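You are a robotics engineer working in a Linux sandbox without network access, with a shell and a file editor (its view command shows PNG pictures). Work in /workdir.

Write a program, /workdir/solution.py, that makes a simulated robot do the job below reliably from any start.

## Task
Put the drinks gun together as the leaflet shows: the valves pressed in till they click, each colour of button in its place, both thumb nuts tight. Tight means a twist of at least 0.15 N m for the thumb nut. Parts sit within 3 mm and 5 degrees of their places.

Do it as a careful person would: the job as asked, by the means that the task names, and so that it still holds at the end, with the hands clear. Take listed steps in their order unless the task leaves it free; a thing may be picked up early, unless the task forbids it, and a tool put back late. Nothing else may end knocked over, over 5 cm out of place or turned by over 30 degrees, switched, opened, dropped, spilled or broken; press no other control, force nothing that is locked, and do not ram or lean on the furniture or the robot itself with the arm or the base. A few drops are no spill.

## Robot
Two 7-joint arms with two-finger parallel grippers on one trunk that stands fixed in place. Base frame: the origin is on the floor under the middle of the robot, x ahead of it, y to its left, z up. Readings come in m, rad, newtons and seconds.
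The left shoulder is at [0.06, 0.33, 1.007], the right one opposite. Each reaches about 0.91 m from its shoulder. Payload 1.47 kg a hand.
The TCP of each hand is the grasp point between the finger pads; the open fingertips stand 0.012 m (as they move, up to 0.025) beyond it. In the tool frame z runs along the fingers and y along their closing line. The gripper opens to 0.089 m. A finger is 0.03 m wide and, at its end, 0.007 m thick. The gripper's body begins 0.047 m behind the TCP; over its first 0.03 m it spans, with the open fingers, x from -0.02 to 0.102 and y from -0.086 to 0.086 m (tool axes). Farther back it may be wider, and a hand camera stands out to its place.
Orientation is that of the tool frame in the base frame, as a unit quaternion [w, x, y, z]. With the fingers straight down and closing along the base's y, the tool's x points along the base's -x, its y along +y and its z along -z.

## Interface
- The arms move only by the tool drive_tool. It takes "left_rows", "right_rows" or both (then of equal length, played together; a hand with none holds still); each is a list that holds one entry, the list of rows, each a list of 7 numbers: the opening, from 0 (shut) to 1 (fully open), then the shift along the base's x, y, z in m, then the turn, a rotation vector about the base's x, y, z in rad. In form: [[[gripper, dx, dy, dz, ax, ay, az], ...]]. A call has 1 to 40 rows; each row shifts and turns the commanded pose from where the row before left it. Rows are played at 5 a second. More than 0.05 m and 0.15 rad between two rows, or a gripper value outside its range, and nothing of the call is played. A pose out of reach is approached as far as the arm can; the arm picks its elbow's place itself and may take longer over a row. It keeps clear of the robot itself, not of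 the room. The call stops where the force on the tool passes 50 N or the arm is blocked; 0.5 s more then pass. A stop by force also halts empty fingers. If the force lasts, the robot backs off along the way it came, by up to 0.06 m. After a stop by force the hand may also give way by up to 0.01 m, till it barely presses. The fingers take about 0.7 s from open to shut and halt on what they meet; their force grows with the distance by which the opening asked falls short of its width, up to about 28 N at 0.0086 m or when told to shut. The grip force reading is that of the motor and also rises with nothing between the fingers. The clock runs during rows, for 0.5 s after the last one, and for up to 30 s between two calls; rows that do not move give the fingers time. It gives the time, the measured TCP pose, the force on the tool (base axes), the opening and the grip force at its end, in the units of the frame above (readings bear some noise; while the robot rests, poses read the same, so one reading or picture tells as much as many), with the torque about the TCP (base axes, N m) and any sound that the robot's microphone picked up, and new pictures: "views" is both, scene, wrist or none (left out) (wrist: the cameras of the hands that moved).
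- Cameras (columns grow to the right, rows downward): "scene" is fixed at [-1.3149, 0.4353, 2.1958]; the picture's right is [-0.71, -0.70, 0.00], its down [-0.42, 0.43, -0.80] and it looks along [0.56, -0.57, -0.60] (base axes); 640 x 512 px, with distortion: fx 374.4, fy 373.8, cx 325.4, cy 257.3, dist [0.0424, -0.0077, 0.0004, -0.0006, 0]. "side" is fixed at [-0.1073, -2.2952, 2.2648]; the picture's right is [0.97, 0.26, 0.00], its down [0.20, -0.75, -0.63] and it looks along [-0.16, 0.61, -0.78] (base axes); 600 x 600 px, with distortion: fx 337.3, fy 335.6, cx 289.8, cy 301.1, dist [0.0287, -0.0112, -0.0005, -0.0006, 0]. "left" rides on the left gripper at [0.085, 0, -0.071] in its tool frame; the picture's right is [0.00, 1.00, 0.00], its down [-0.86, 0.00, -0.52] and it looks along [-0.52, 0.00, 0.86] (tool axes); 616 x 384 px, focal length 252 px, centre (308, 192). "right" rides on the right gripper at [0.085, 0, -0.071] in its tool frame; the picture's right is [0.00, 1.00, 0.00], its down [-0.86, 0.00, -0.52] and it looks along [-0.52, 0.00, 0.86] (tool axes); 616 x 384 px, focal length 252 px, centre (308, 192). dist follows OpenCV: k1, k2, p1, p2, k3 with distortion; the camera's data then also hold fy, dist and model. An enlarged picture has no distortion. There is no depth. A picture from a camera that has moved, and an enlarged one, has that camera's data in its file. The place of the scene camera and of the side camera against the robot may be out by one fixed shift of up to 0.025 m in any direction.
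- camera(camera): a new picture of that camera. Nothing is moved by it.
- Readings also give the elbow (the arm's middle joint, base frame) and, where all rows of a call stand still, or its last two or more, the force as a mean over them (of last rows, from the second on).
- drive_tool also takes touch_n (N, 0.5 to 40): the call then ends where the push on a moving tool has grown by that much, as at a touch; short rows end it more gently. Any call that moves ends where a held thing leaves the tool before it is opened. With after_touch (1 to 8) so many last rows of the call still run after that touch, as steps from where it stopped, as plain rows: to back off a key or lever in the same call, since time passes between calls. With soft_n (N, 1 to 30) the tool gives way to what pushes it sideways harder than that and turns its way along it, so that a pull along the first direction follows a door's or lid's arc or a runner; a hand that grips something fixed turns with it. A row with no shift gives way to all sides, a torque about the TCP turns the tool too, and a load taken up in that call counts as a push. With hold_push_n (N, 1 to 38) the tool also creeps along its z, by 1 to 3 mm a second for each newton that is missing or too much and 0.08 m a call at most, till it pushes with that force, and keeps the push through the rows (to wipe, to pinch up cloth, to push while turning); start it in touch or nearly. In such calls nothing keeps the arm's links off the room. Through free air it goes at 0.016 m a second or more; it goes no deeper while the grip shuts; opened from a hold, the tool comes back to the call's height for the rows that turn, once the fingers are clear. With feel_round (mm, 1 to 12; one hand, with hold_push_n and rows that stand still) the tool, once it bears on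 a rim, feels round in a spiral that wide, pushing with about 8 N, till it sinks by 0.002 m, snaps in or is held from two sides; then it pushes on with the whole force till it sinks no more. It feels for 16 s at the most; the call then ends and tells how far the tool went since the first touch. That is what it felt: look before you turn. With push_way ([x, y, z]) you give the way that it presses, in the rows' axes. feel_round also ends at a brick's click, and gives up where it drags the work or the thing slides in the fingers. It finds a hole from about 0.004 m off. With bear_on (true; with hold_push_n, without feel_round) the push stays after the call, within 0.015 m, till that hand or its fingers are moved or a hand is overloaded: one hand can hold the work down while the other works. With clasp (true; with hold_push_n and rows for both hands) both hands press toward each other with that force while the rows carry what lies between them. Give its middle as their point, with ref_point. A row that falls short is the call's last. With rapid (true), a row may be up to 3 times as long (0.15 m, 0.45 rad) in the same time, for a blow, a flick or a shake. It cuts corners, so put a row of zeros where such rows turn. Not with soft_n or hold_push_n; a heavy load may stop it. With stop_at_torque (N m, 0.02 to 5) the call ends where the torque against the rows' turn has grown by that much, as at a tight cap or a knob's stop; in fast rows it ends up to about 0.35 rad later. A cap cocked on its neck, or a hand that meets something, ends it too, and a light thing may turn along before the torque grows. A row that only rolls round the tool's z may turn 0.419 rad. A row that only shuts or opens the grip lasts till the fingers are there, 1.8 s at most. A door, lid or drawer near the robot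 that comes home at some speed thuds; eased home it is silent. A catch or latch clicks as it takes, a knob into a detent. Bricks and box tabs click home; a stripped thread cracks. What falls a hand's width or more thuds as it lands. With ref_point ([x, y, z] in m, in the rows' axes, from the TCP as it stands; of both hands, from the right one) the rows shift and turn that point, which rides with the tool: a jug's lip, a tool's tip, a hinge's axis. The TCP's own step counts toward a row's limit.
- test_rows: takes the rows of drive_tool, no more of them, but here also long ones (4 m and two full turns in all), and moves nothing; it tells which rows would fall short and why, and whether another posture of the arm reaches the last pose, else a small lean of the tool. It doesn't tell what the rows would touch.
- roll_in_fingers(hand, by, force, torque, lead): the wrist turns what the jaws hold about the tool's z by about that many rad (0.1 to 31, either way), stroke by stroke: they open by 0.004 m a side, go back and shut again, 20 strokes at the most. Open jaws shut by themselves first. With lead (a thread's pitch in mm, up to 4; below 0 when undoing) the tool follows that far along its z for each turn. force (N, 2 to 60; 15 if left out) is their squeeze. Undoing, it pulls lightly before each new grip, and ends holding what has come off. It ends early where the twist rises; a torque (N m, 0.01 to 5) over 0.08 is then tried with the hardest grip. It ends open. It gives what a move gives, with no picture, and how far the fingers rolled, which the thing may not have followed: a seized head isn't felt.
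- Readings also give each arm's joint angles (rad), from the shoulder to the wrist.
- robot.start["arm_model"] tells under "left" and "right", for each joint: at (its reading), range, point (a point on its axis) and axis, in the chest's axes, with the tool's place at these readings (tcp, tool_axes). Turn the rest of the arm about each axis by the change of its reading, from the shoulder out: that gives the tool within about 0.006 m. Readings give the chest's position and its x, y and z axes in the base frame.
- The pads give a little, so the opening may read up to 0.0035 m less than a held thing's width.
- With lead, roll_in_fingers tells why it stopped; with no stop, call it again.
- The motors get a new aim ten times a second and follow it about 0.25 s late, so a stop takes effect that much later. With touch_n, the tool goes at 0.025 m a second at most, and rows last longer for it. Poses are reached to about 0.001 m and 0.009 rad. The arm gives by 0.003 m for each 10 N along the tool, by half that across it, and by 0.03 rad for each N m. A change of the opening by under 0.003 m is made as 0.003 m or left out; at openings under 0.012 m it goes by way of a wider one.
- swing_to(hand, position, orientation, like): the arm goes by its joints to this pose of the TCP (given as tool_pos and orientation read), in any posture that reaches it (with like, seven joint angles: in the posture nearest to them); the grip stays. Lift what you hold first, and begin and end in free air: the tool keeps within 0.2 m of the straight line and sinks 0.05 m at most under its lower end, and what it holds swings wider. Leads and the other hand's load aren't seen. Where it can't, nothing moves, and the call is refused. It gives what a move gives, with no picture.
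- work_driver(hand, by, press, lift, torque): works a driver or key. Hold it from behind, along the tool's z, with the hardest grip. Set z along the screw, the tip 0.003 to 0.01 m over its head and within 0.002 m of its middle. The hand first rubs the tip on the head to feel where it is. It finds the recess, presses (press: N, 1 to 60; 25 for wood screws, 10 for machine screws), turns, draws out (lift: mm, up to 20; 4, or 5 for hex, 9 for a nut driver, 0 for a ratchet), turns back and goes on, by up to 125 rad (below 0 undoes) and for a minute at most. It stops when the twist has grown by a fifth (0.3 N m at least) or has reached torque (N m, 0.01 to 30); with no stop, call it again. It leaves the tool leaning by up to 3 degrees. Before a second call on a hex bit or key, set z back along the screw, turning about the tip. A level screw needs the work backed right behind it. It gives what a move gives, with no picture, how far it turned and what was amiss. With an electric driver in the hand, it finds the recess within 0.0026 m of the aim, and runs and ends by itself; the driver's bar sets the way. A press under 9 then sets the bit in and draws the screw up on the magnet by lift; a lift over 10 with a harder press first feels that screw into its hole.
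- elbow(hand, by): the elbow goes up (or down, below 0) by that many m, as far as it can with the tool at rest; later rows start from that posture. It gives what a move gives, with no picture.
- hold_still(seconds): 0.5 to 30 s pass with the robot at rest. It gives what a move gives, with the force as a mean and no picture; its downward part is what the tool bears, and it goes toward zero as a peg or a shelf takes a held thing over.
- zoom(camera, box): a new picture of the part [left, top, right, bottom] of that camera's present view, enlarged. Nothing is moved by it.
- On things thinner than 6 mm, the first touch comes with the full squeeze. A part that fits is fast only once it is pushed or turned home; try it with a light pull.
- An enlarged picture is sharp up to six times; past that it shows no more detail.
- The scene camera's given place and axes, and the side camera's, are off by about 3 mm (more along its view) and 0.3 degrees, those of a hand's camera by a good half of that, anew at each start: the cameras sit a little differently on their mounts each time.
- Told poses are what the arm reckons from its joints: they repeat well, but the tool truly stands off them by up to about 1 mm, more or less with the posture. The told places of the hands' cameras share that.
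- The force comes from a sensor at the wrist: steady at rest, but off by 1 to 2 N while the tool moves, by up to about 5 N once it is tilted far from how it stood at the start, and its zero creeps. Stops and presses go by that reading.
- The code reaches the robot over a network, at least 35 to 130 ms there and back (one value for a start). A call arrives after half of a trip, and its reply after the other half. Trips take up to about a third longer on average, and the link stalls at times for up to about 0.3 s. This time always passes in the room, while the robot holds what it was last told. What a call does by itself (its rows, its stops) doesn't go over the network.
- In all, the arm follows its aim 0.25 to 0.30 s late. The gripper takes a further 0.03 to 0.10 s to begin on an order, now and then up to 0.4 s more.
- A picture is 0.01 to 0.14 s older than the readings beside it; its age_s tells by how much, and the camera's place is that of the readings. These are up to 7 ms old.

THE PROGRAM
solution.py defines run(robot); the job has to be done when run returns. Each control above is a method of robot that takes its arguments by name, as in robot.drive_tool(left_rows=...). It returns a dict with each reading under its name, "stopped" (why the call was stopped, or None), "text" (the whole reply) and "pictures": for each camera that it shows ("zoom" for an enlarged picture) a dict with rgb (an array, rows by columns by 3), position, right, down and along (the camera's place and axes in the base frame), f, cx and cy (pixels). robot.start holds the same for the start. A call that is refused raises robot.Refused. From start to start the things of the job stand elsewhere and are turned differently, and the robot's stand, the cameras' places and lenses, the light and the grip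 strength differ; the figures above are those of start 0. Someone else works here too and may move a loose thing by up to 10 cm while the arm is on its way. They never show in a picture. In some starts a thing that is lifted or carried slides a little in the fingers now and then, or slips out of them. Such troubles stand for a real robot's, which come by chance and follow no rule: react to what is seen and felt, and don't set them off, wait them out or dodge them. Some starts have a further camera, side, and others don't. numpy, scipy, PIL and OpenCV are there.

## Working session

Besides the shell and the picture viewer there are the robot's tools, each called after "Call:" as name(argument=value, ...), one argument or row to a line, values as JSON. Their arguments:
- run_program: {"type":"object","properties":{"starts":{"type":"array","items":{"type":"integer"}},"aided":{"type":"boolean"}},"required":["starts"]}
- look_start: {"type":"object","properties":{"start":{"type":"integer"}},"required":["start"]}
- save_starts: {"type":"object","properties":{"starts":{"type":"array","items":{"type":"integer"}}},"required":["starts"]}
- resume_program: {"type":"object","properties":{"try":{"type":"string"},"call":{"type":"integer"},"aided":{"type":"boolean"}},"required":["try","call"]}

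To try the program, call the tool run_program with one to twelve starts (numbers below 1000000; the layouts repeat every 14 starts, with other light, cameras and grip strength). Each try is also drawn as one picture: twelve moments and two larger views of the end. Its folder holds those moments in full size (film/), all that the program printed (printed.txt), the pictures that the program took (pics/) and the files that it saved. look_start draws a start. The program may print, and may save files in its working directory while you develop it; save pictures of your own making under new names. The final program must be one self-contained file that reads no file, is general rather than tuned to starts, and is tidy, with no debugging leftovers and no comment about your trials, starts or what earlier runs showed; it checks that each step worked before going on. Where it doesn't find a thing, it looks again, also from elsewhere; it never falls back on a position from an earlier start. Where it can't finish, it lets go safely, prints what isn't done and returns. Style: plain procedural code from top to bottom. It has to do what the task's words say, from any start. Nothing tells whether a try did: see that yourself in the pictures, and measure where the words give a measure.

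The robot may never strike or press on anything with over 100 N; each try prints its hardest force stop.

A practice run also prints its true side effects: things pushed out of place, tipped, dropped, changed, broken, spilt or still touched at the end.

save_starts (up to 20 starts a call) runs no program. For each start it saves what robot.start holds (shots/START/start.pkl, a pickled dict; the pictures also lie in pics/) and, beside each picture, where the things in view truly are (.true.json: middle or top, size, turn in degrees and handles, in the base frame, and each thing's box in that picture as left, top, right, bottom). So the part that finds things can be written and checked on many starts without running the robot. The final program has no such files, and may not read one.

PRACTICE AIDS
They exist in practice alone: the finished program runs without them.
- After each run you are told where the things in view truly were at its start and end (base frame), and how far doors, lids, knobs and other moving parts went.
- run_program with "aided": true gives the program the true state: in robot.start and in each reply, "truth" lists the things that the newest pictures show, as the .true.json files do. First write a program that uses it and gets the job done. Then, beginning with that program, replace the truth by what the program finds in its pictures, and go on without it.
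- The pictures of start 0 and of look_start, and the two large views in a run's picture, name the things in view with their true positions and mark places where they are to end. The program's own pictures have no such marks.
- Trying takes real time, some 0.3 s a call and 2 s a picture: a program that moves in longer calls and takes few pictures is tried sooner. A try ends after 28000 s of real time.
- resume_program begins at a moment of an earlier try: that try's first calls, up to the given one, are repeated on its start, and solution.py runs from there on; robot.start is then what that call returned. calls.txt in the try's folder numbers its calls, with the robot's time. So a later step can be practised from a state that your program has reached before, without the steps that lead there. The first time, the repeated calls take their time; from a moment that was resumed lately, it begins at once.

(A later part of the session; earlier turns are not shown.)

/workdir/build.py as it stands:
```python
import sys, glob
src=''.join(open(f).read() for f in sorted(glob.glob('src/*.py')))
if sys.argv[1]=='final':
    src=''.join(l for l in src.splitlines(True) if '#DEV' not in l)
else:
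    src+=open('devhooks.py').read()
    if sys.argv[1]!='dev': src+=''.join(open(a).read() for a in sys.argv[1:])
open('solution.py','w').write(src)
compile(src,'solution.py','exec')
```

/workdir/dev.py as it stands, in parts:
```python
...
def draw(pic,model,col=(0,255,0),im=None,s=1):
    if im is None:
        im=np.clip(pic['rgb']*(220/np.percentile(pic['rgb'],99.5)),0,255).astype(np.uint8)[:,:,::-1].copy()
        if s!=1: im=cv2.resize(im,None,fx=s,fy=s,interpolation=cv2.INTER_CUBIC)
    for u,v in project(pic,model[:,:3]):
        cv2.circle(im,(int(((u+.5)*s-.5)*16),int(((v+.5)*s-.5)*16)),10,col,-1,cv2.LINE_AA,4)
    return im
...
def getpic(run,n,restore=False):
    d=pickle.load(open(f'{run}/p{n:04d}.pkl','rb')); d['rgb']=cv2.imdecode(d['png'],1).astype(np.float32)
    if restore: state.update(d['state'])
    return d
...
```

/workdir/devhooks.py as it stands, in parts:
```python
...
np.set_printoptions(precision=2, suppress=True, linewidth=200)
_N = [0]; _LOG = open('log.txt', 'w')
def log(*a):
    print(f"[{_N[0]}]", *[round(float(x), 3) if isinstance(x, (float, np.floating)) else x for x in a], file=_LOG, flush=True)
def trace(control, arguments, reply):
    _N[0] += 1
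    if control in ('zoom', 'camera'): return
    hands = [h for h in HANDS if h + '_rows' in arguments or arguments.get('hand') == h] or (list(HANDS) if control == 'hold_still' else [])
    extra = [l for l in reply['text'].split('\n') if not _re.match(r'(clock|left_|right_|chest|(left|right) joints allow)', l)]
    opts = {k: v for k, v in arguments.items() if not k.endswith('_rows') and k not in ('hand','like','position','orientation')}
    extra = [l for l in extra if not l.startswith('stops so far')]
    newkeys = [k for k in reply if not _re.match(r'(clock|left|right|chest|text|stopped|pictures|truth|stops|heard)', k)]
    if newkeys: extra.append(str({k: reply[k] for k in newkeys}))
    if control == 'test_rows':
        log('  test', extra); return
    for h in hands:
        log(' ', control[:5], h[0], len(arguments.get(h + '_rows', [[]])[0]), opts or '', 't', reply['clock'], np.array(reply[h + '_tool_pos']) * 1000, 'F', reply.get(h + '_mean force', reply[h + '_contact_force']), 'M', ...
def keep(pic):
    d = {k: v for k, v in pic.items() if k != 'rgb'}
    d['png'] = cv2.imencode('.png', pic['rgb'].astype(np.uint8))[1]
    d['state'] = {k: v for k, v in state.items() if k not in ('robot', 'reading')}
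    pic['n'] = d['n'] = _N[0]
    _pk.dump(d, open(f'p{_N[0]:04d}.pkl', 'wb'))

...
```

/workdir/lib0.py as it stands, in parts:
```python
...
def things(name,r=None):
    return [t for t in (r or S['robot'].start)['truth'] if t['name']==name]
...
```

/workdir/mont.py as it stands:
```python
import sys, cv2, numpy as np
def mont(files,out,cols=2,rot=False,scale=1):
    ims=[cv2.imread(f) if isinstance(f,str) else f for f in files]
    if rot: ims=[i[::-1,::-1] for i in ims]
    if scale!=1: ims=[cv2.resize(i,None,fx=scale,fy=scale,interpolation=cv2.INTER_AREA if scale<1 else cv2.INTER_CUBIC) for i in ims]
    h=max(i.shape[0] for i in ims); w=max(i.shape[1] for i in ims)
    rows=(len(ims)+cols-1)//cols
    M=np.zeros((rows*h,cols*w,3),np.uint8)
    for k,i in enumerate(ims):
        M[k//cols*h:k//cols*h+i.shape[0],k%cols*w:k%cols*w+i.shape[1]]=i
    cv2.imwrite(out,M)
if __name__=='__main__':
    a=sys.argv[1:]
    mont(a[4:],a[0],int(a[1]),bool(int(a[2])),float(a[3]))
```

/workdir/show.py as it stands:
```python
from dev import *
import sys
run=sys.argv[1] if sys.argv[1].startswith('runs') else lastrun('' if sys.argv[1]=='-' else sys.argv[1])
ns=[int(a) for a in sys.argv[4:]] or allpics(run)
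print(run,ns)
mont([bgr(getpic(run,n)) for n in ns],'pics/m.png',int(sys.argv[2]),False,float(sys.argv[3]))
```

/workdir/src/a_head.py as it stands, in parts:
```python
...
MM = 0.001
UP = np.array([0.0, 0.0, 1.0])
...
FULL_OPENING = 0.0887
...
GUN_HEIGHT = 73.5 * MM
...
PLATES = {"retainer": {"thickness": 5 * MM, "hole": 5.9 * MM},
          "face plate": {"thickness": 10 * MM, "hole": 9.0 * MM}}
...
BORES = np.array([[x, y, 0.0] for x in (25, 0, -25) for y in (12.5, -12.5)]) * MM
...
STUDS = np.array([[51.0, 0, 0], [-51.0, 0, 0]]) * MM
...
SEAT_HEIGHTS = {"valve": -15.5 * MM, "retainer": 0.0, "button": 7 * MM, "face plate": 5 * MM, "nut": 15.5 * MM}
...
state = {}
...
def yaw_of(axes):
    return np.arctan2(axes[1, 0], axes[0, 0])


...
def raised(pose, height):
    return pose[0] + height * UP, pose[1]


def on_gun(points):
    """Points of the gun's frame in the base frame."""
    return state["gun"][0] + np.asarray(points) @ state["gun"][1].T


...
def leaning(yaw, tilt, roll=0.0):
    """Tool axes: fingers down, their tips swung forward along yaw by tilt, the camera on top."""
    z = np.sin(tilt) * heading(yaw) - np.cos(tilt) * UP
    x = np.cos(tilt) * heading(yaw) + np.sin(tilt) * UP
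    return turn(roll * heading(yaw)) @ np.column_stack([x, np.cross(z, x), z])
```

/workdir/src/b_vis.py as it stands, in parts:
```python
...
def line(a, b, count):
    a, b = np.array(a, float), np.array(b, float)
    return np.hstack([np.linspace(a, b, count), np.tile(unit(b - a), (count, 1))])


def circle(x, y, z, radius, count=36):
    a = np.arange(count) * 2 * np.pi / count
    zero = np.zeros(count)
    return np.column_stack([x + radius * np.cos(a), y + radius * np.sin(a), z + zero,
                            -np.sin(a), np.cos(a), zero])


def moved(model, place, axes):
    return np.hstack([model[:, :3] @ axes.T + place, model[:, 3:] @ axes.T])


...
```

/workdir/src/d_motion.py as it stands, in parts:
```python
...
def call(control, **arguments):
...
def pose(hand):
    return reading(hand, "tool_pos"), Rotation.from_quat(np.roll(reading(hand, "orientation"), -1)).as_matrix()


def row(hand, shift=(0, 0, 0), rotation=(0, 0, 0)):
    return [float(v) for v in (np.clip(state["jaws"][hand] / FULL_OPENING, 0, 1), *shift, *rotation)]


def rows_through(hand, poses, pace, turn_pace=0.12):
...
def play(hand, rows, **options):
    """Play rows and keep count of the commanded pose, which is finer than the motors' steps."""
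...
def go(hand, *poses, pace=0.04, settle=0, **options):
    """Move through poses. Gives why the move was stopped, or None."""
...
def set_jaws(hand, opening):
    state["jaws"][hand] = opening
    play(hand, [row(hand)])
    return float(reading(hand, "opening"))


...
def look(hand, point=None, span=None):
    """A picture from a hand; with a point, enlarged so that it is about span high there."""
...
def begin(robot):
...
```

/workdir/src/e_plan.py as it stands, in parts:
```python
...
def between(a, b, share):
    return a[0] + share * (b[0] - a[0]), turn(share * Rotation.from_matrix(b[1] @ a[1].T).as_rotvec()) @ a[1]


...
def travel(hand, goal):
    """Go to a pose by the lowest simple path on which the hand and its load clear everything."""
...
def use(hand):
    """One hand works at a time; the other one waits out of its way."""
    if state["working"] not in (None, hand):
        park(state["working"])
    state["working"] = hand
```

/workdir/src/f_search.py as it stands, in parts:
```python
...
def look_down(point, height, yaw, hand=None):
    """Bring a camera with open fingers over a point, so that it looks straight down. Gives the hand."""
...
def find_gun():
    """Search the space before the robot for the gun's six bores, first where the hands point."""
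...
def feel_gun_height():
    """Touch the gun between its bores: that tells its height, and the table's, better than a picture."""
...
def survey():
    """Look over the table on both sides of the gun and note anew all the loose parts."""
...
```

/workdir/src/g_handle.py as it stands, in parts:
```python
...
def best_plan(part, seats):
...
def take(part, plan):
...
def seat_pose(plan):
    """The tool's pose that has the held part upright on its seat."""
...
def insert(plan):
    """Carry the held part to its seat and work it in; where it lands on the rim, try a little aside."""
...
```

View /workdir/pics/m.png

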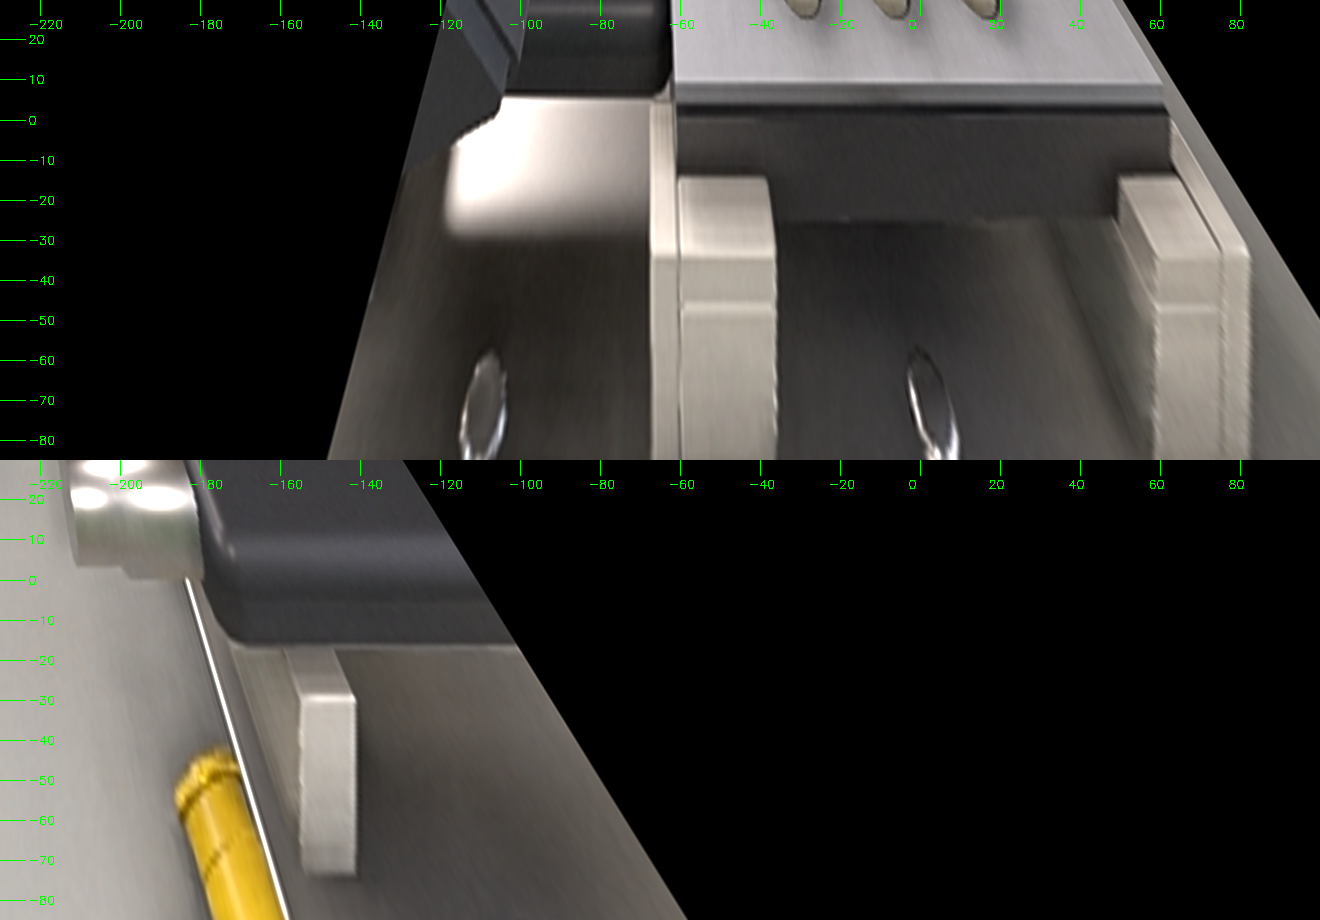

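```bash
cd /workdir && python3 - <<'E'
s=open('devhooks.py').read()
s=s.replace("    _N[0] += 1\n    if control in ('zoom', 'camera'): return","    _N[0] += 1\n    if 'truth' in reply: _T[0] = reply['truth']\n    if control in ('zoom', 'camera'): return")
s=s.replace("_N = [0];","_N = [0]; _T = [None];")
s=s.replace("    pic['n'] = d['n'] = _N[0]","    pic['n'] = d['n'] = _N[0]; d['truth'] = _T[0]")
s=s.replace("if k not in ('robot', 'reading')}","if k not in ('robot', 'reading', 'tiles')}")
open('devhooks.py','w').write(s)
E
cat > x11.py <<'E'

def run(robot):
    begin(robot); find_gun(); feel_gun_height(); survey()
    rng = np.random.default_rng(int(abs(robot.start['left_tool_pos'][1]) * 1e4))
    gy = yaw_of(state['gun'][1])
    if abs(gy) < 0.2:
        use('right')
        for x in (-0.02, -0.15):
            try:
                axes = leaning(gy + 1.2, 1.3)
                travel('right', (on_gun([x - 0.03, -0.13, 0.0]), axes)); look('right'); look('right', on_gun([x, 0, -0.04]), 0.12)
            except Trouble as t: log('side', t)
    first = {id(p): p for p in state['loose']}
    parts = [p for p in state['loose'] if p['kind'] not in PLATES]
    rng.shuffle(parts)
    for part in parts[:10]:
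        try:
            kind = part['kind']
            plan = best_plan(part, [(STUDS[0] if kind == 'nut' else BORES[rng.integers(6)]) + SEAT_HEIGHTS[kind] * UP])
            take(part, plan); hand = plan['hand']
            goal = raised(seat_pose(plan), 0.04 - plan['seat'][2]); start = state['aim'][hand]
            mid = between(start, goal, 0.4); mid = (np.append(mid[0][:2], goal[0][2]), mid[1])
            rows = rows_through(hand, [mid, goal], 0.03); k = rng.integers(len(rows) + 1)
            rows += [row(hand)] * 2
            rows = [r if i < k else [0.45] + r[1:] for i, r in enumerate(rows)]
            state['jaws'][hand] = 0.45 * FULL_OPENING; state['held'] = None
            log('DROP', part['name'], k, len(rows)); play(hand, rows)
        except Trouble as t:
            log('TROUBLE', t); state['held'] = None
            set_jaws(state['working'], 0.04); go(state['working'], raised(pose(state['working']), 0.06))
    call('hold_still', seconds=3)
    log('SURVEY2'); things = {}
    for x, y in ((-0.015, -0.125), (-0.195, -0.125), (-0.195, 0.125), (-0.015, 0.125)):
        point = on_gun([x, y, -GUN_HEIGHT]); hand = look_down(point, 0.3, gy)
        for args in ((point, 0.26), ()):
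            look(hand, *args)
            for t in _T[0]: things[t['name'] + str(t['centre'])] = t
    for t in things.values():
        if not any(w in t['name'] for w in ('button', 'valve cart', 'nut')): continue
        c = np.array(t['centre'])
        if c[2] < 0.7 or any(np.linalg.norm((c - p['pose'][0])[:2]) < 0.004 for p in first.values()): continue
        side = np.sign((c - state['gun'][0]) @ state['gun'][1][:, 1])
        for off in ((0.0, 0.03), (-0.04, 0.1)):
            try:
                hand = look_down(c + state['gun'][1] @ [off[0], side * off[1], 0], 0.2, gy, hand)
                look(hand, c + rng.normal(0, 0.003, 3), 0.07); log('STRAY', t['name'], t['centre'], t['tilt'], t['yaw'])
            except Trouble as e: log('view', e)
E
python3 build.py x11.py
```

```text
(no output)
```

Call:
run_program(
  starts=[14,15,18,19,20,27],
  aided=true,
)

```text
start 14: the program ran to its end; ended at 221 s after 199 calls; force stops 0; side effects: none; picture: runs/022_start14/film.png
truly, at the start (base frame, m): red button middle [0.535, -0.042, 0.738], turned -108.0 degrees; yellow button middle [0.514, -0.129, 0.738], turned -64.0 degrees; green button middle [0.626, -0.137, 0.738], turned -82.0 degrees; orange button middle [0.672, -0.189, 0.738], turned -81.0 degrees; white button middle [0.63, -0.049, 0.738], turned -108.0 degrees; blue button middle [0.565, -0.118, 0.738], turned -62.0 degrees; retainer plate middle [0.774, 0.14, 0.744], turned -87.0 degrees; face plate middle [0.744, -0.095, 0.747], turned -112.0 degrees; valve cartridge middle [0.568, 0.191, 0.749], turned -107.0 degrees; valve cartridge middle [0.556, 0.15, 0.749], turned -107.0 degrees; valve cartridge middle [0.544, 0.11, 0.749], turned -107.0 degrees;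 valve cartridge middle [0.609, 0.179, 0.749], turned -107.0 degrees; valve cartridge middle [0.596, 0.138, 0.749], turned -107.0 degrees; valve cartridge middle [0.584, 0.098, 0.749], turned -107.0 degrees; thumb nut middle [0.68, 0.098, 0.741], turned -66.0 degrees; thumb nut middle [0.716, -0.183, 0.741], turned -116.0 degrees
truly, at the end (base frame, m): red button middle [0.535, -0.042, 0.738], turned -108.0 degrees; yellow button middle [0.514, -0.129, 0.738], turned -64.0 degrees; green button middle [0.776, 0.031, 0.812], turned -86.0 degrees; orange button middle [0.743, 0.088, 0.738], turned 109.0 degrees; white button middle [0.749, 0.023, 0.812], turned -87.0 degrees; blue button middle [0.596, -0.111, 0.739], turned 0.0 degrees; retainer plate middle [0.774, 0.14, 0.744], turned -87.0 degrees; face plate middle [0.744, -0.095, 0.747], turned -112.0 degrees; valve cartridge middle [0.547, 0.248, 0.736], turned -12.0 degrees; valve cartridge middle [0.786, 0.004, 0.81], turned -79.0 degrees; valve cartridge middle [0.659, 0.074, 0.736], turned -152.0 degrees; valve cartridge middle [0.609, 0.179, 0.749], turned -107.0 degrees; valve cartridge middle [0.643, 0.109, 0.736], turned -123.0 degrees; valve cartridge middle [0.584, 0.098, 0.749], turned -107.0 degrees; thumb nut middle [0.706, 0.082, 0.741], turned -67.0 degrees; thumb nut middle [0.674, -0.142, 0.741], turned -159.0 degrees

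start 15: the program ran to its end; ended at 221 s after 196 calls; force stops 0; side effects: gun cartridge on the floor; picture: runs/022_start15/film.png
truly, at the start (base frame, m): red button middle [0.705, -0.169, 0.738], turned -97.0 degrees; yellow button middle [0.527, -0.107, 0.738], turned -92.0 degrees; green button middle [0.517, -0.002, 0.738], turned -107.0 degrees; orange button middle [0.578, -0.195, 0.738], turned -115.0 degrees; white button middle [0.619, -0.088, 0.738], turned -60.0 degrees; blue button middle [0.564, -0.144, 0.738], turned -98.0 degrees; retainer plate middle [0.688, 0.116, 0.744], turned -80.0 degrees; face plate middle [0.734, -0.084, 0.747], turned -90.0 degrees; valve cartridge middle [0.542, 0.187, 0.749], turned -97.0 degrees; valve cartridge middle [0.537, 0.145, 0.749], turned -97.0 degrees; valve cartridge middle [0.532, 0.104, 0.749], turned -97.0 degrees; valve cartridge middle [0.583, 0.182, 0.749], turned -97.0 degrees; valve cartridge middle [0.579, 0.141, 0.749], turned -97.0 degrees; valve cartridge middle [0.574, 0.099, 0.749], turned -97.0 degrees; thumb nut middle [0.791, 0.103, 0.741], turned -96.0 degrees; thumb nut middle [0.78, -0.159, 0.741], turned -109.0 degrees
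truly, at the end (base frame, m): red button middle [0.728, -0.062, 0.76], turned -89.0 degrees; yellow button middle [0.594, -0.077, 0.739], turned -147.0 degrees; green button middle [0.54, -0.076, 0.738], turned 167.0 degrees; orange button middle [0.578, -0.195, 0.738], turned -115.0 degrees; white button middle [0.62, -0.088, 0.738], turned -59.0 degrees; blue button middle [0.647, -0.14, 0.738], turned -160.0 degrees; retainer plate middle [0.687, 0.117, 0.744], turned -81.0 degrees; face plate middle [0.734, -0.084, 0.747], turned -90.0 degrees; valve cartridge middle [0.542, 0.187, 0.749], turned -97.0 degrees; valve cartridge middle [0.579, 0.125, 0.759], turned -112.0 degrees; valve cartridge middle [0.734, -0.004, 0.741], turned 174.0 degrees; valve cartridge middle [0.61, 0.142, 0.736], turned -9.0 degrees; valve cartridge middle [0.651, 0.057, 0.741], turned -173.0 degrees; thumb nut middle [0.791, 0.103, 0.741], turned -96.0 degrees; thumb nut middle [0.803, -0.007, 0.815], turned -89.0 degrees; drinks gun middle [0.682, 0.015, 0.785], turned -90.0 degrees

start 18: the program ran to its end; ended at 177 s after 140 calls; force stops 0; side effects: none; picture: runs/022_start18/film.png
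truly, at the start (base frame, m): red button middle [0.675, -0.129, 0.738], turned -101.0 degrees; yellow button middle [0.591, -0.173, 0.738], turned -111.0 degrees; green button middle [0.683, -0.07, 0.738], turned -80.0 degrees; orange button middle [0.526, -0.086, 0.738], turned -100.0 degrees; white button middle [0.625, -0.057, 0.738], turned -117.0 degrees; blue button middle [0.655, -0.174, 0.738], turned -74.0 degrees; retainer plate middle [0.755, 0.132, 0.744], turned -87.0 degrees; face plate middle [0.782, -0.103, 0.747], turned -74.0 degrees; valve cartridge middle [0.592, 0.214, 0.749], turned -85.0 degrees; valve cartridge middle [0.595, 0.172, 0.749], turned -85.0 degrees; valve cartridge middle [0.598, 0.13, 0.749], turned -85.0 degrees; valve cartridge middle [0.633, 0.217, 0.749], turned -85.0 degrees; valve cartridge middle [0.637, 0.175, 0.749], turned -85.0 degrees; valve cartridge middle [0.64, 0.133, 0.749], turned -85.0 degrees; thumb nut middle [0.748, 0.214, 0.741], turned -94.0 degrees; thumb nut middle [0.77, -0.194, 0.741], turned -82.0 degrees
truly, at the end (base frame, m):

start 19: the program ran to its end; ended at 218 s after 205 calls; force stops 0; side effects: none; picture: runs/022_start19/film.png
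truly, at the start (base frame, m): red button middle [0.539, -0.062, 0.738], turned -67.0 degrees; yellow button middle [0.656, -0.143, 0.738], turned -73.0 degrees; green button middle [0.589, -0.084, 0.738], turned -102.0 degrees; orange button middle [0.524, -0.146, 0.738], turned -122.0 degrees; white button middle [0.651, -0.094, 0.738], turned -73.0 degrees; blue button middle [0.7, -0.04, 0.738], turned -95.0 degrees; retainer plate middle [0.718, 0.123, 0.744], turned -103.0 degrees; face plate middle [0.746, -0.113, 0.747], turned -90.0 degrees; valve cartridge middle [0.569, 0.199, 0.749], turned -102.0 degrees; valve cartridge middle [0.56, 0.158, 0.749], turned -102.0 degrees; valve cartridge middle [0.551, 0.116, 0.749], turned -102.0 degrees; valve cartridge middle [0.61, 0.19, 0.749], turned -102.0 degrees; valve cartridge middle [0.601, 0.149, 0.749], turned -102.0 degrees; valve cartridge middle [0.592, 0.108, 0.749], turned -102.0 degrees; thumb nut middle [0.749, 0.207, 0.741], turned -89.0 degrees; thumb nut middle [0.705, -0.186, 0.741], turned -100.0 degrees
truly, at the end (base frame, m): red button middle [0.491, -0.142, 0.739], turned -26.0 degrees; yellow button middle [0.656, -0.143, 0.738], turned -73.0 degrees; green button middle [0.749, 0.017, 0.812], turned -91.0 degrees; orange button middle [0.722, -0.076, 0.738], turned -120.0 degrees; white button middle [0.655, -0.052, 0.738], turned -180.0 degrees; retainer plate middle [0.718, 0.123, 0.744], turned -103.0 degrees; face plate middle [0.746, -0.113, 0.747], turned -90.0 degrees; valve cartridge middle [0.844, 0.109, 0.736], turned 160.0 degrees; valve cartridge middle [0.715, 0.083, 0.736], turned 57.0 degrees; valve cartridge middle [0.568, 0.061, 0.736], turned 106.0 degrees; valve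 cartridge middle [0.669, 0.126, 0.753], turned 153.0 degrees; valve cartridge middle [0.601, 0.149, 0.749], turned -102.0 degrees; valve cartridge middle [0.592, 0.108, 0.749], turned -102.0 degrees; thumb nut middle [0.822, 0.175, 0.741], turned -94.0 degrees; thumb nut middle [0.769, -0.058, 0.74], turned -95.0 degrees; plate rest middle [0.746, -0.113, 0.736], turned -90.0 degrees

start 20: the program ran to its end; ended at 214 s after 199 calls; force stops 0; side effects: none; picture: runs/022_start20/film.png
truly, at the start (base frame, m): red button middle [0.54, -0.077, 0.738], turned -81.0 degrees; yellow button middle [0.562, -0.189, 0.738], turned -56.0 degrees; green button middle [0.586, -0.094, 0.738], turned -77.0 degrees; orange button middle [0.632, -0.189, 0.738], turned -69.0 degrees; white button middle [0.652, -0.096, 0.738], turned -73.0 degrees; blue button middle [0.578, -0.132, 0.738], turned -92.0 degrees; retainer plate middle [0.694, 0.118, 0.744], turned -75.0 degrees; face plate middle [0.759, -0.097, 0.747], turned -89.0 degrees; valve cartridge middle [0.522, 0.196, 0.749], turned -81.0 degrees; valve cartridge middle [0.528, 0.155, 0.749], turned -81.0 degrees; valve cartridge middle [0.535, 0.113, 0.749], turned -81.0 degrees; valve cartridge middle [0.563, 0.203, 0.749], turned -81.0 degrees; valve cartridge middle [0.57, 0.161, 0.749], turned -81.0 degrees; valve cartridge middle [0.577, 0.12, 0.749], turned -81.0 degrees; thumb nut middle [0.665, 0.206, 0.741], turned -120.0 degrees; thumb nut middle [0.756, -0.167, 0.741], turned -109.0 degrees
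truly, at the end (base frame, m): red button middle [0.568, -0.026, 0.739], turned 40.0 degrees; yellow button middle [0.627, -0.127, 0.738], turned -58.0 degrees; green button middle [0.656, -0.062, 0.738], turned -75.0 degrees; orange button middle [0.632, -0.189, 0.738], turned -69.0 degrees; white button middle [0.671, -0.052, 0.739], turned -132.0 degrees; blue button middle [0.576, -0.126, 0.739], turned -88.0 degrees; retainer plate middle [0.694, 0.118, 0.744], turned -74.0 degrees; face plate middle [0.759, -0.097, 0.747], turned -89.0 degrees; valve cartridge middle [0.665, 0.063, 0.736], turned 89.0 degrees; valve cartridge middle [0.536, 0.112, 0.749], turned -81.0 degrees; valve cartridge middle [0.642, 0.002, 0.741], turned 74.0 degrees; valve cartridge middle [0.814, 0.101, 0.736], turned -94.0 degrees; valve cartridge middle [0.568, 0.125, 0.75], turned -124.0 degrees; thumb nut middle [0.665, 0.206, 0.741], turned -120.0 degrees; thumb nut middle [0.756, -0.167, 0.741], turned -109.0 degrees; valve rack middle [0.55, 0.156, 0.737], turned -81.0 degrees

start 27: the program ran to its end; ended at 212 s after 190 calls; force stops 0; side effects: none; picture: runs/022_start27/film.png
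truly, at the start (base frame, m): red button middle [0.419, 0.322, 0.738], turned -83.0 degrees; yellow button middle [0.556, 0.368, 0.738], turned -37.0 degrees; green button middle [0.349, 0.376, 0.738], turned -61.0 degrees; orange button middle [0.541, 0.264, 0.738], turned -75.0 degrees; white button middle [0.518, 0.426, 0.738], turned -28.0 degrees; blue button middle [0.482, 0.324, 0.738], turned -56.0 degrees; retainer plate middle [0.459, 0.623, 0.744], turned -40.0 degrees; face plate middle [0.618, 0.455, 0.747], turned -45.0 degrees; valve cartridge middle [0.266, 0.542, 0.749], turned -42.0 degrees; valve cartridge middle [0.297, 0.514, 0.749], turned -42.0 degrees; valve cartridge middle [0.329, 0.486, 0.749], turned -42.0 degrees; valve cartridge middle [0.294, 0.573, 0.749], turned -42.0 degrees; valve cartridge middle [0.325, 0.545, 0.749], turned -42.0 degrees; valve cartridge middle [0.357, 0.517, 0.749], turned -42.0 degrees; thumb nut middle [0.299, 0.67, 0.741], turned -24.0 degrees; thumb nut middle [0.666, 0.389, 0.741], turned -40.0 degrees
truly, at the end (base frame, m): red button middle [0.419, 0.322, 0.738], turned -83.0 degrees; yellow button middle [0.556, 0.368, 0.738], turned -37.0 degrees; green button middle [0.349, 0.376, 0.738], turned -61.0 degrees; orange button middle [0.541, 0.264, 0.738], turned -75.0 degrees; white button middle [0.5, 0.595, 0.739], turned -149.0 degrees; blue button middle [0.547, 0.444, 0.739], turned -127.0 degrees; retainer plate middle [0.458, 0.624, 0.744], turned -41.0 degrees; face plate middle [0.618, 0.455, 0.747], turned -45.0 degrees; valve cartridge middle [0.466, 0.563, 0.736], turned 130.0 degrees; valve cartridge middle [0.333, 0.513, 0.759], turned -47.0 degrees; valve cartridge middle [0.337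, 0.496, 0.75], turned -109.0 degrees; valve cartridge middle [0.513, 0.523, 0.81], turned 54.0 degrees; valve cartridge middle [0.504, 0.611, 0.736], turned 88.0 degrees; valve cartridge middle [0.356, 0.513, 0.749], turned -43.0 degrees; thumb nut middle [0.541, 0.582, 0.815], turned -95.0 degrees; thumb nut middle [0.667, 0.389, 0.741], turned -45.0 degrees
```

```bash
cd /workdir; for s in 14 15 18 19 20 27; do echo == $s; grep -E "STRAY|TROUBLE|side|view" runs/022_start$s/log.txt | awk '!/STRAY/ || NR%2==1' | cut -c1-120; done; ls runs/022_start14 | grep ^p0 | head -12 | tr '\n' ' '; python3 show.py runs/022_start14 2 1.3 $(ls runs/022_start14 | grep ^p0 | sed -n 8,11p | sed 's/p0*//;s/.pkl//')
```

```text
== 14
[142] STRAY green button [0.776, 0.031, 0.812] 0 -86.0
[148] STRAY orange button [0.743, 0.088, 0.738] 180 109.0
[154] STRAY white button [0.749, 0.023, 0.812] 0 -87.0
[160] STRAY blue button [0.596, -0.111, 0.739] 95 0.0
[165] view swing_to was refused: it found no way there; nothing moved
[171] STRAY valve cartridge [0.786, 0.004, 0.81] 93 -79.0
[177] STRAY valve cartridge [0.659, 0.074, 0.736] 90 -152.0
[183] STRAY valve cartridge [0.643, 0.109, 0.736] 90 -123.0
[189] STRAY thumb nut [0.706, 0.082, 0.741] 0 -67.0
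[195] STRAY thumb nut [0.674, -0.142, 0.741] 180 -159.0
== 15
[145] STRAY red button [0.728, -0.062, 0.76] 0 -89.0
[151] STRAY yellow button [0.594, -0.077, 0.739] 98 -147.0
[157] STRAY green button [0.54, -0.076, 0.738] 180 167.0
[163] STRAY blue button [0.647, -0.14, 0.738] 0 -160.0
[169] STRAY valve cartridge [0.579, 0.125, 0.759] 0 -112.0
[175] STRAY valve cartridge [0.734, -0.004, 0.741] 90 174.0
[181] STRAY valve cartridge [0.61, 0.142, 0.736] 90 -9.0
[187] STRAY valve cartridge [0.651, 0.057, 0.741] 69 -173.0
[193] STRAY thumb nut [0.803, -0.007, 0.815] 0 -89.0
== 18
[38] TROUBLE it is no longer where it was seen
[56] TROUBLE the fingers did not shut on it
== 19
[65] TROUBLE it is no longer where it was seen
[145] STRAY red button [0.491, -0.142, 0.739] 95 -26.0
[151] STRAY green button [0.749, 0.017, 0.812] 0 -91.0
[157] STRAY orange button [0.722, -0.076, 0.738] 180 -120.0
[163] STRAY white button [0.655, -0.052, 0.738] 180 -180.0
[169] STRAY blue button [0.699, -0.047, 0.738] 0 -95.0
[175] STRAY valve cartridge [0.844, 0.109, 0.736] 90 160.0
[181] STRAY valve cartridge [0.715, 0.083, 0.736] 90 57.0
[187] STRAY valve cartridge [0.568, 0.061, 0.736] 90 106.0
[193] STRAY valve cartridge [0.669, 0.126, 0.753] 90 153.0
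[199] STRAY thumb nut [0.822, 0.175, 0.741] 0 -94.0
[205] STRAY thumb nut [0.769, -0.058, 0.74] 68 -95.0
== 20
[101] TROUBLE it is no longer where it was seen
[145] STRAY red button [0.568, -0.026, 0.739] 95 40.0
[151] STRAY yellow button [0.627, -0.127, 0.738] 0 -58.0
[157] STRAY green button [0.656, -0.062, 0.738] 0 -75.0
[163] STRAY white button [0.671, -0.052, 0.739] 95 -132.0
[169] STRAY blue button [0.576, -0.126, 0.739] 95 -88.0
[175] STRAY valve cartridge [0.665, 0.063, 0.736] 90 89.0
[181] STRAY valve cartridge [0.68, 0.01, 0.741] 90 -165.0
[187] STRAY valve cartridge [0.642, 0.002, 0.741] 90 74.0
[193] STRAY valve cartridge [0.814, 0.101, 0.736] 90 -94.0
[199] STRAY valve cartridge [0.568, 0.125, 0.75] 90 -124.0
== 27
[60] TROUBLE the part slipped out of the fingers
[102] TROUBLE the fingers met something on the way down
[121] TROUBLE the part slipped out of the fingers
[146] STRAY white button [0.5, 0.595, 0.739] 95 -149.0
[154] STRAY blue button [0.547, 0.444, 0.739] 95 -127.0
[160] STRAY valve cartridge [0.466, 0.563, 0.736] 90 130.0
[165] view swing_to was refused: it found no way there; nothing moved
[168] view a place to look at is out of reach
[174] STRAY valve cartridge [0.513, 0.523, 0.81] 94 54.0
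[180] STRAY valve cartridge [0.504, 0.611, 0.736] 90 88.0
[183] view a place to look at is out of reach
[189] STRAY thumb nut [0.541, 0.582, 0.815] 90 -95.0
p0005.pkl p0006.pkl p0009.pkl p0015.pkl p0018.pkl p0021.pkl p0024.pkl p0027.pkl p0028.pkl p0031.pkl p0032.pkl p0036.pkl runs/022_start14 [27, 28, 31, 32]
```

View /workdir/pics/m.png

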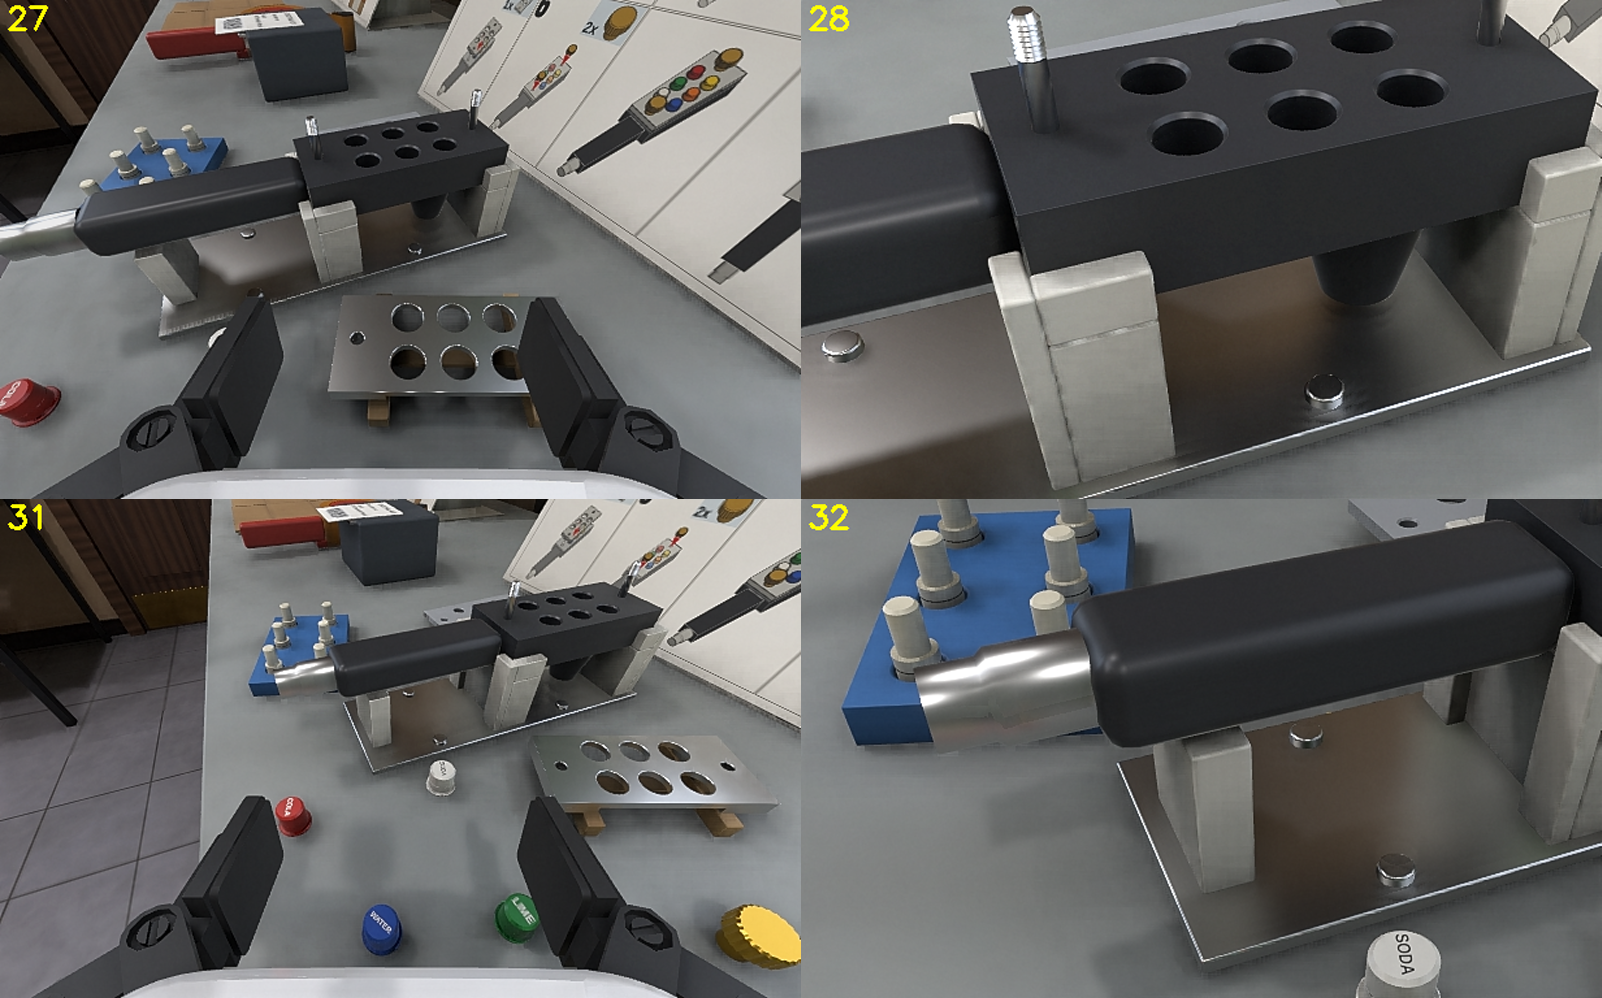

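```bash
cd /workdir && ./L runs/022_start18 | tail -22 | cut -c1-170; cat > /tmp/v3.py <<'E'
import sys; sys.path.insert(0,'/workdir')
from dev import *
def box(x0,x1,hw,z0,z1):
    E=[]
    for z in (z0,z1):
        c=[(x0,-hw,z),(x1,-hw,z),(x1,hw,z),(x0,hw,z)]
        E+=[line(a,b,max(3,int(np.linalg.norm(np.subtract(a,b))/2))) for a,b in zip(c,c[1:]+c[:1])]
    E+=[line((x,y,z0),(x,y,z1),20) for x in (x0,x1) for y in (-hw,hw)]
    E=np.vstack(E); E[:,:3]*=MM; return E
B=[(-63,63,28,-28,0),(-68,-42,35,-69.5,-15),(50,68,35,-69.5,-15),(-174,-63,18,-31,-3),(-208,-174,12,-29,-5),(-167,71,41,-73.5,-69.5),(-157,-145,18,-69.5,-31),(7,33,13,-64,-28)]
ims=[]
for n in (28,32):
    p=getpic('runs/022_start14',n,True); im=None
    for i,b in enumerate(B): im=draw(p,moved(box(*b),*state['gun']),[(0,255,0),(0,0,255),(255,128,0),(0,255,255)][i%4],im,2)
    for x,y in ((0,-33),(-105,-33),(-105,33)): im=draw(p,moved(circle(x*MM,y*MM,-66.5*MM,4*MM),*state['gun']),(255,0,255),im,2)
    ims.append(im)
cv2.imwrite('pics/m.png',np.vstack(ims))
E
python3 /tmp/v3.py
```

```text
[114] swing r 0 t 150.0 [ 359.7 -380.1 1036.4] F [1.0, 0.4, 1.0] M [-0.04, 0.19, -0.02] w 88.7 0.0 
[115] test ['every row is in reach', "{'every row is in reach': ''}"]
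[116] test ['every row is in reach', "{'every row is in reach': ''}"]
[117] drive l 14 t 154.0 [743. 211.2 809.9] F [0.66, -0.31, -0.22] M [0.01, 0.01, 0.01] w 35.7 0.0 
[118] measure nut [ 0.74 -0.3 0. ] [747.23 211.42 729.23] 0.635
[119] drive l 1 t 155.1 [744.1 211.5 784.6] F [-0.1, 0.0, -0.2] M [0.0, -0.03, 0.01] w 35.7 0.0 
[120] drive l 5 {'touch_n': 5} t 156.8 [744.1 211.3 769.6] F [0.0, 0.0, -0.2] M [0.0, -0.02, 0.0] w 35.7 0.0 
[121] drive l 1 t 157.8 [744.1 211.4 769.8] F [-0.11, 0.01, 0.0] M [0.02, -0.05, 0.02] w 22.9 28.0 
[122] drive l 7 t 159.9 [743.5 211.5 809.7] F [-0.3, -0.1, -1.0] M [0.01, -0.07, 0.01] w 22.9 27.7 
[122] DROP nut 7 11
[123] drive l 11 t 162.8 [801.9 13.3 883.8] F [0.19, -0.28, -0.05] M [0.02, -0.02, 0.03] w 39.7 0.0 heard: thud
[124] hold_ l 0 {'seconds': 3} t 166.4 [801.9 13.3 883.6] F [-0.1, -0.1, -0.2] M [0.01, -0.02, 0.02] w 39.7 0.1 
[124] hold_ r 0 {'seconds': 3} t 166.4 [ 360.1 -379.5 1037. ] F [0.58, 0.4, 0.72] M [-0.03, 0.13, 0.0] w 88.7 0.1 
[124] SURVEY2
[125] test ['every row is in reach', "{'every row is in reach': ''}"]
[126] drive l 7 t 168.7 [ 652.2 -111.1 924.4] F [-0.28, -0.3, 0.01] M [0.01, -0.02, 0.01] w 88.3 0.0 
[129] test ['every row is in reach', "{'every row is in reach': ''}"]
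[130] drive l 7 t 171.2 [ 472.1 -110.3 925.2] F [-0.54, 0.08, -0.15] M [0.01, 0.02, 0.01] w 88.3 0.0 
[133] test ['every row is in reach', "{'every row is in reach': ''}"]
[134] drive l 9 t 174.1 [473.2 139.4 925.1] F [-0.03, 0.09, -0.15] M [0.03, -0.02, 0.03] w 88.3 0.0 
[137] test ['every row is in reach', "{'every row is in reach': ''}"]
[138] drive l 7 t 176.6 [653. 139.1 924.9] F [0.47, -0.22, -0.2] M [0.04, -0.04, 0.03] w 88.3 0.1 
```

View /workdir/pics/m.png

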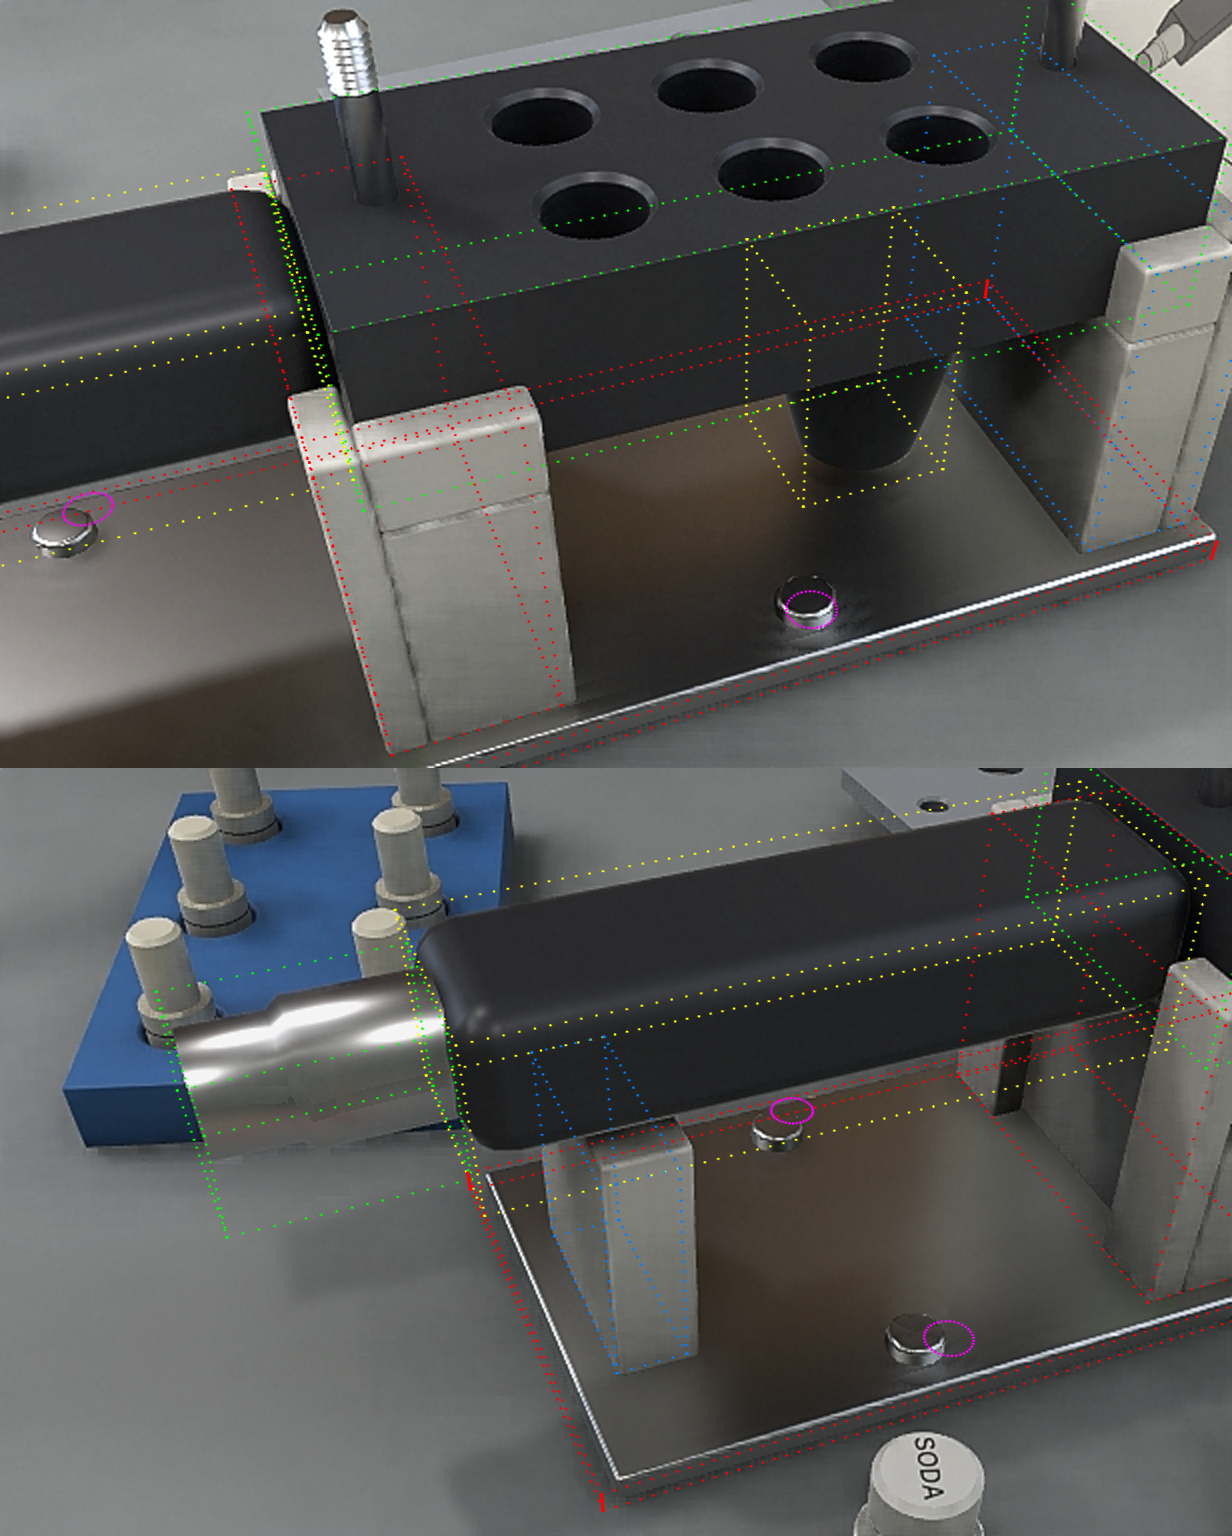

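```bash
cd /workdir && python3 show.py runs/022_start18 2 1.1 127 131 135 139; ./L runs/022_start18 | awk -F'[][]' '$2>=36 && $2<=58' | grep -v test | cut -c1-170
```

```text
runs/022_start18 [127, 131, 135, 139]
[37] drive r 10 t 49.4 [618.7 -60.5 805.5] F [1.25, 0.3, 0.48] M [-0.09, 0.17, 0.01] w 28.8 0.1 
[38] measure white button [5.82 1.58 0. ] [627.95 -57.43 729.23] 0.389
[38] TROUBLE it is no longer where it was seen
[39] drive r 1 t 50.8 [618.7 -60.7 805.5] F [1.11, 0.32, 0.29] M [-0.07, 0.17, 0.02] w 40.0 0.1 
[40] drive r 2 t 51.9 [618.7 -60.4 864.7] F [1.0, -0.1, 0.0] M [-0.01, 0.12, 0.04] w 40.0 0.0 
[43] drive r 10 t 55.0 [631.1 171.5 819.8] F [0.99, 0.87, 0.11] M [-0.08, 0.13, -0.01] w 23.9 0.0 
[44] measure valve [4.56 0.71 0. ] [639.69 174.25 733.23] 0.5
[45] drive r 1 t 56.1 [635.9 172.3 797.1] F [0.8, 0.5, 0.6] M [-0.07, 0.15, 0.0] w 23.9 0.2 
[46] drive r 6 {'touch_n': 5} t 58.0 [636. 172. 779.6] F [1.2, -0.1, 0.6] M [-0.04, 0.2, 0.06] w 23.9 0.0 
[47] drive r 1 t 59.1 [635.5 172.2 779.7] F [1.08, 0.29, 0.39] M [-0.05, 0.18, 0.03] w 9.9 28.2 
[48] drive r 7 t 61.2 [635.7 171.7 819.3] F [1.2, 0.1, 0.5] M [-0.06, 0.2, 0.04] w 9.9 28.5 
[48] DROP valve 7 11
[49] drive r 11 t 64.1 [774.5 24.5 888.5] F [1.04, 0.1, 0.21] M [-0.05, 0.1, 0.01] w 39.7 0.1 heard: thud
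[52] drive r 8 t 66.8 [ 669.5 -131.5 805.6] F [0.34, 0.09, 0.33] M [-0.06, 0.11, -0.02] w 28.8 0.0 
[53] measure red button [4.62 0.29 0. ] [ 678.1 -130.69 729.23] 0.539
[54] drive r 1 t 67.9 [ 674.7 -131. 778.7] F [0.6, 0.5, 0.3] M [-0.07, 0.12, -0.02] w 28.8 0.0 
[55] drive r 5 {'touch_n': 5} t 69.6 [ 674.4 -131.5 766. ] F [0.8, 0.2, 0.4] M [-0.03, 0.12, 0.01] w 28.8 0.1 
[56] drive r 1 t 70.7 [ 674.4 -131.5 766.1] F [0.63, 0.23, 0.56] M [-0.04, 0.11, 0.0] w 0.0 23.0 
[56] TROUBLE the fingers did not shut on it
[57] drive r 1 t 72.0 [ 674.4 -131.5 766.1] F [0.64, 0.23, 0.54] M [-0.05, 0.12, 0.0] w 40.0 0.0 
[58] drive r 2 t 73.0 [ 673.8 -130.6 825.2] F [0.6, 0.3, 0.4] M [-0.05, 0.11, 0.01] w 40.0 0.1 
```

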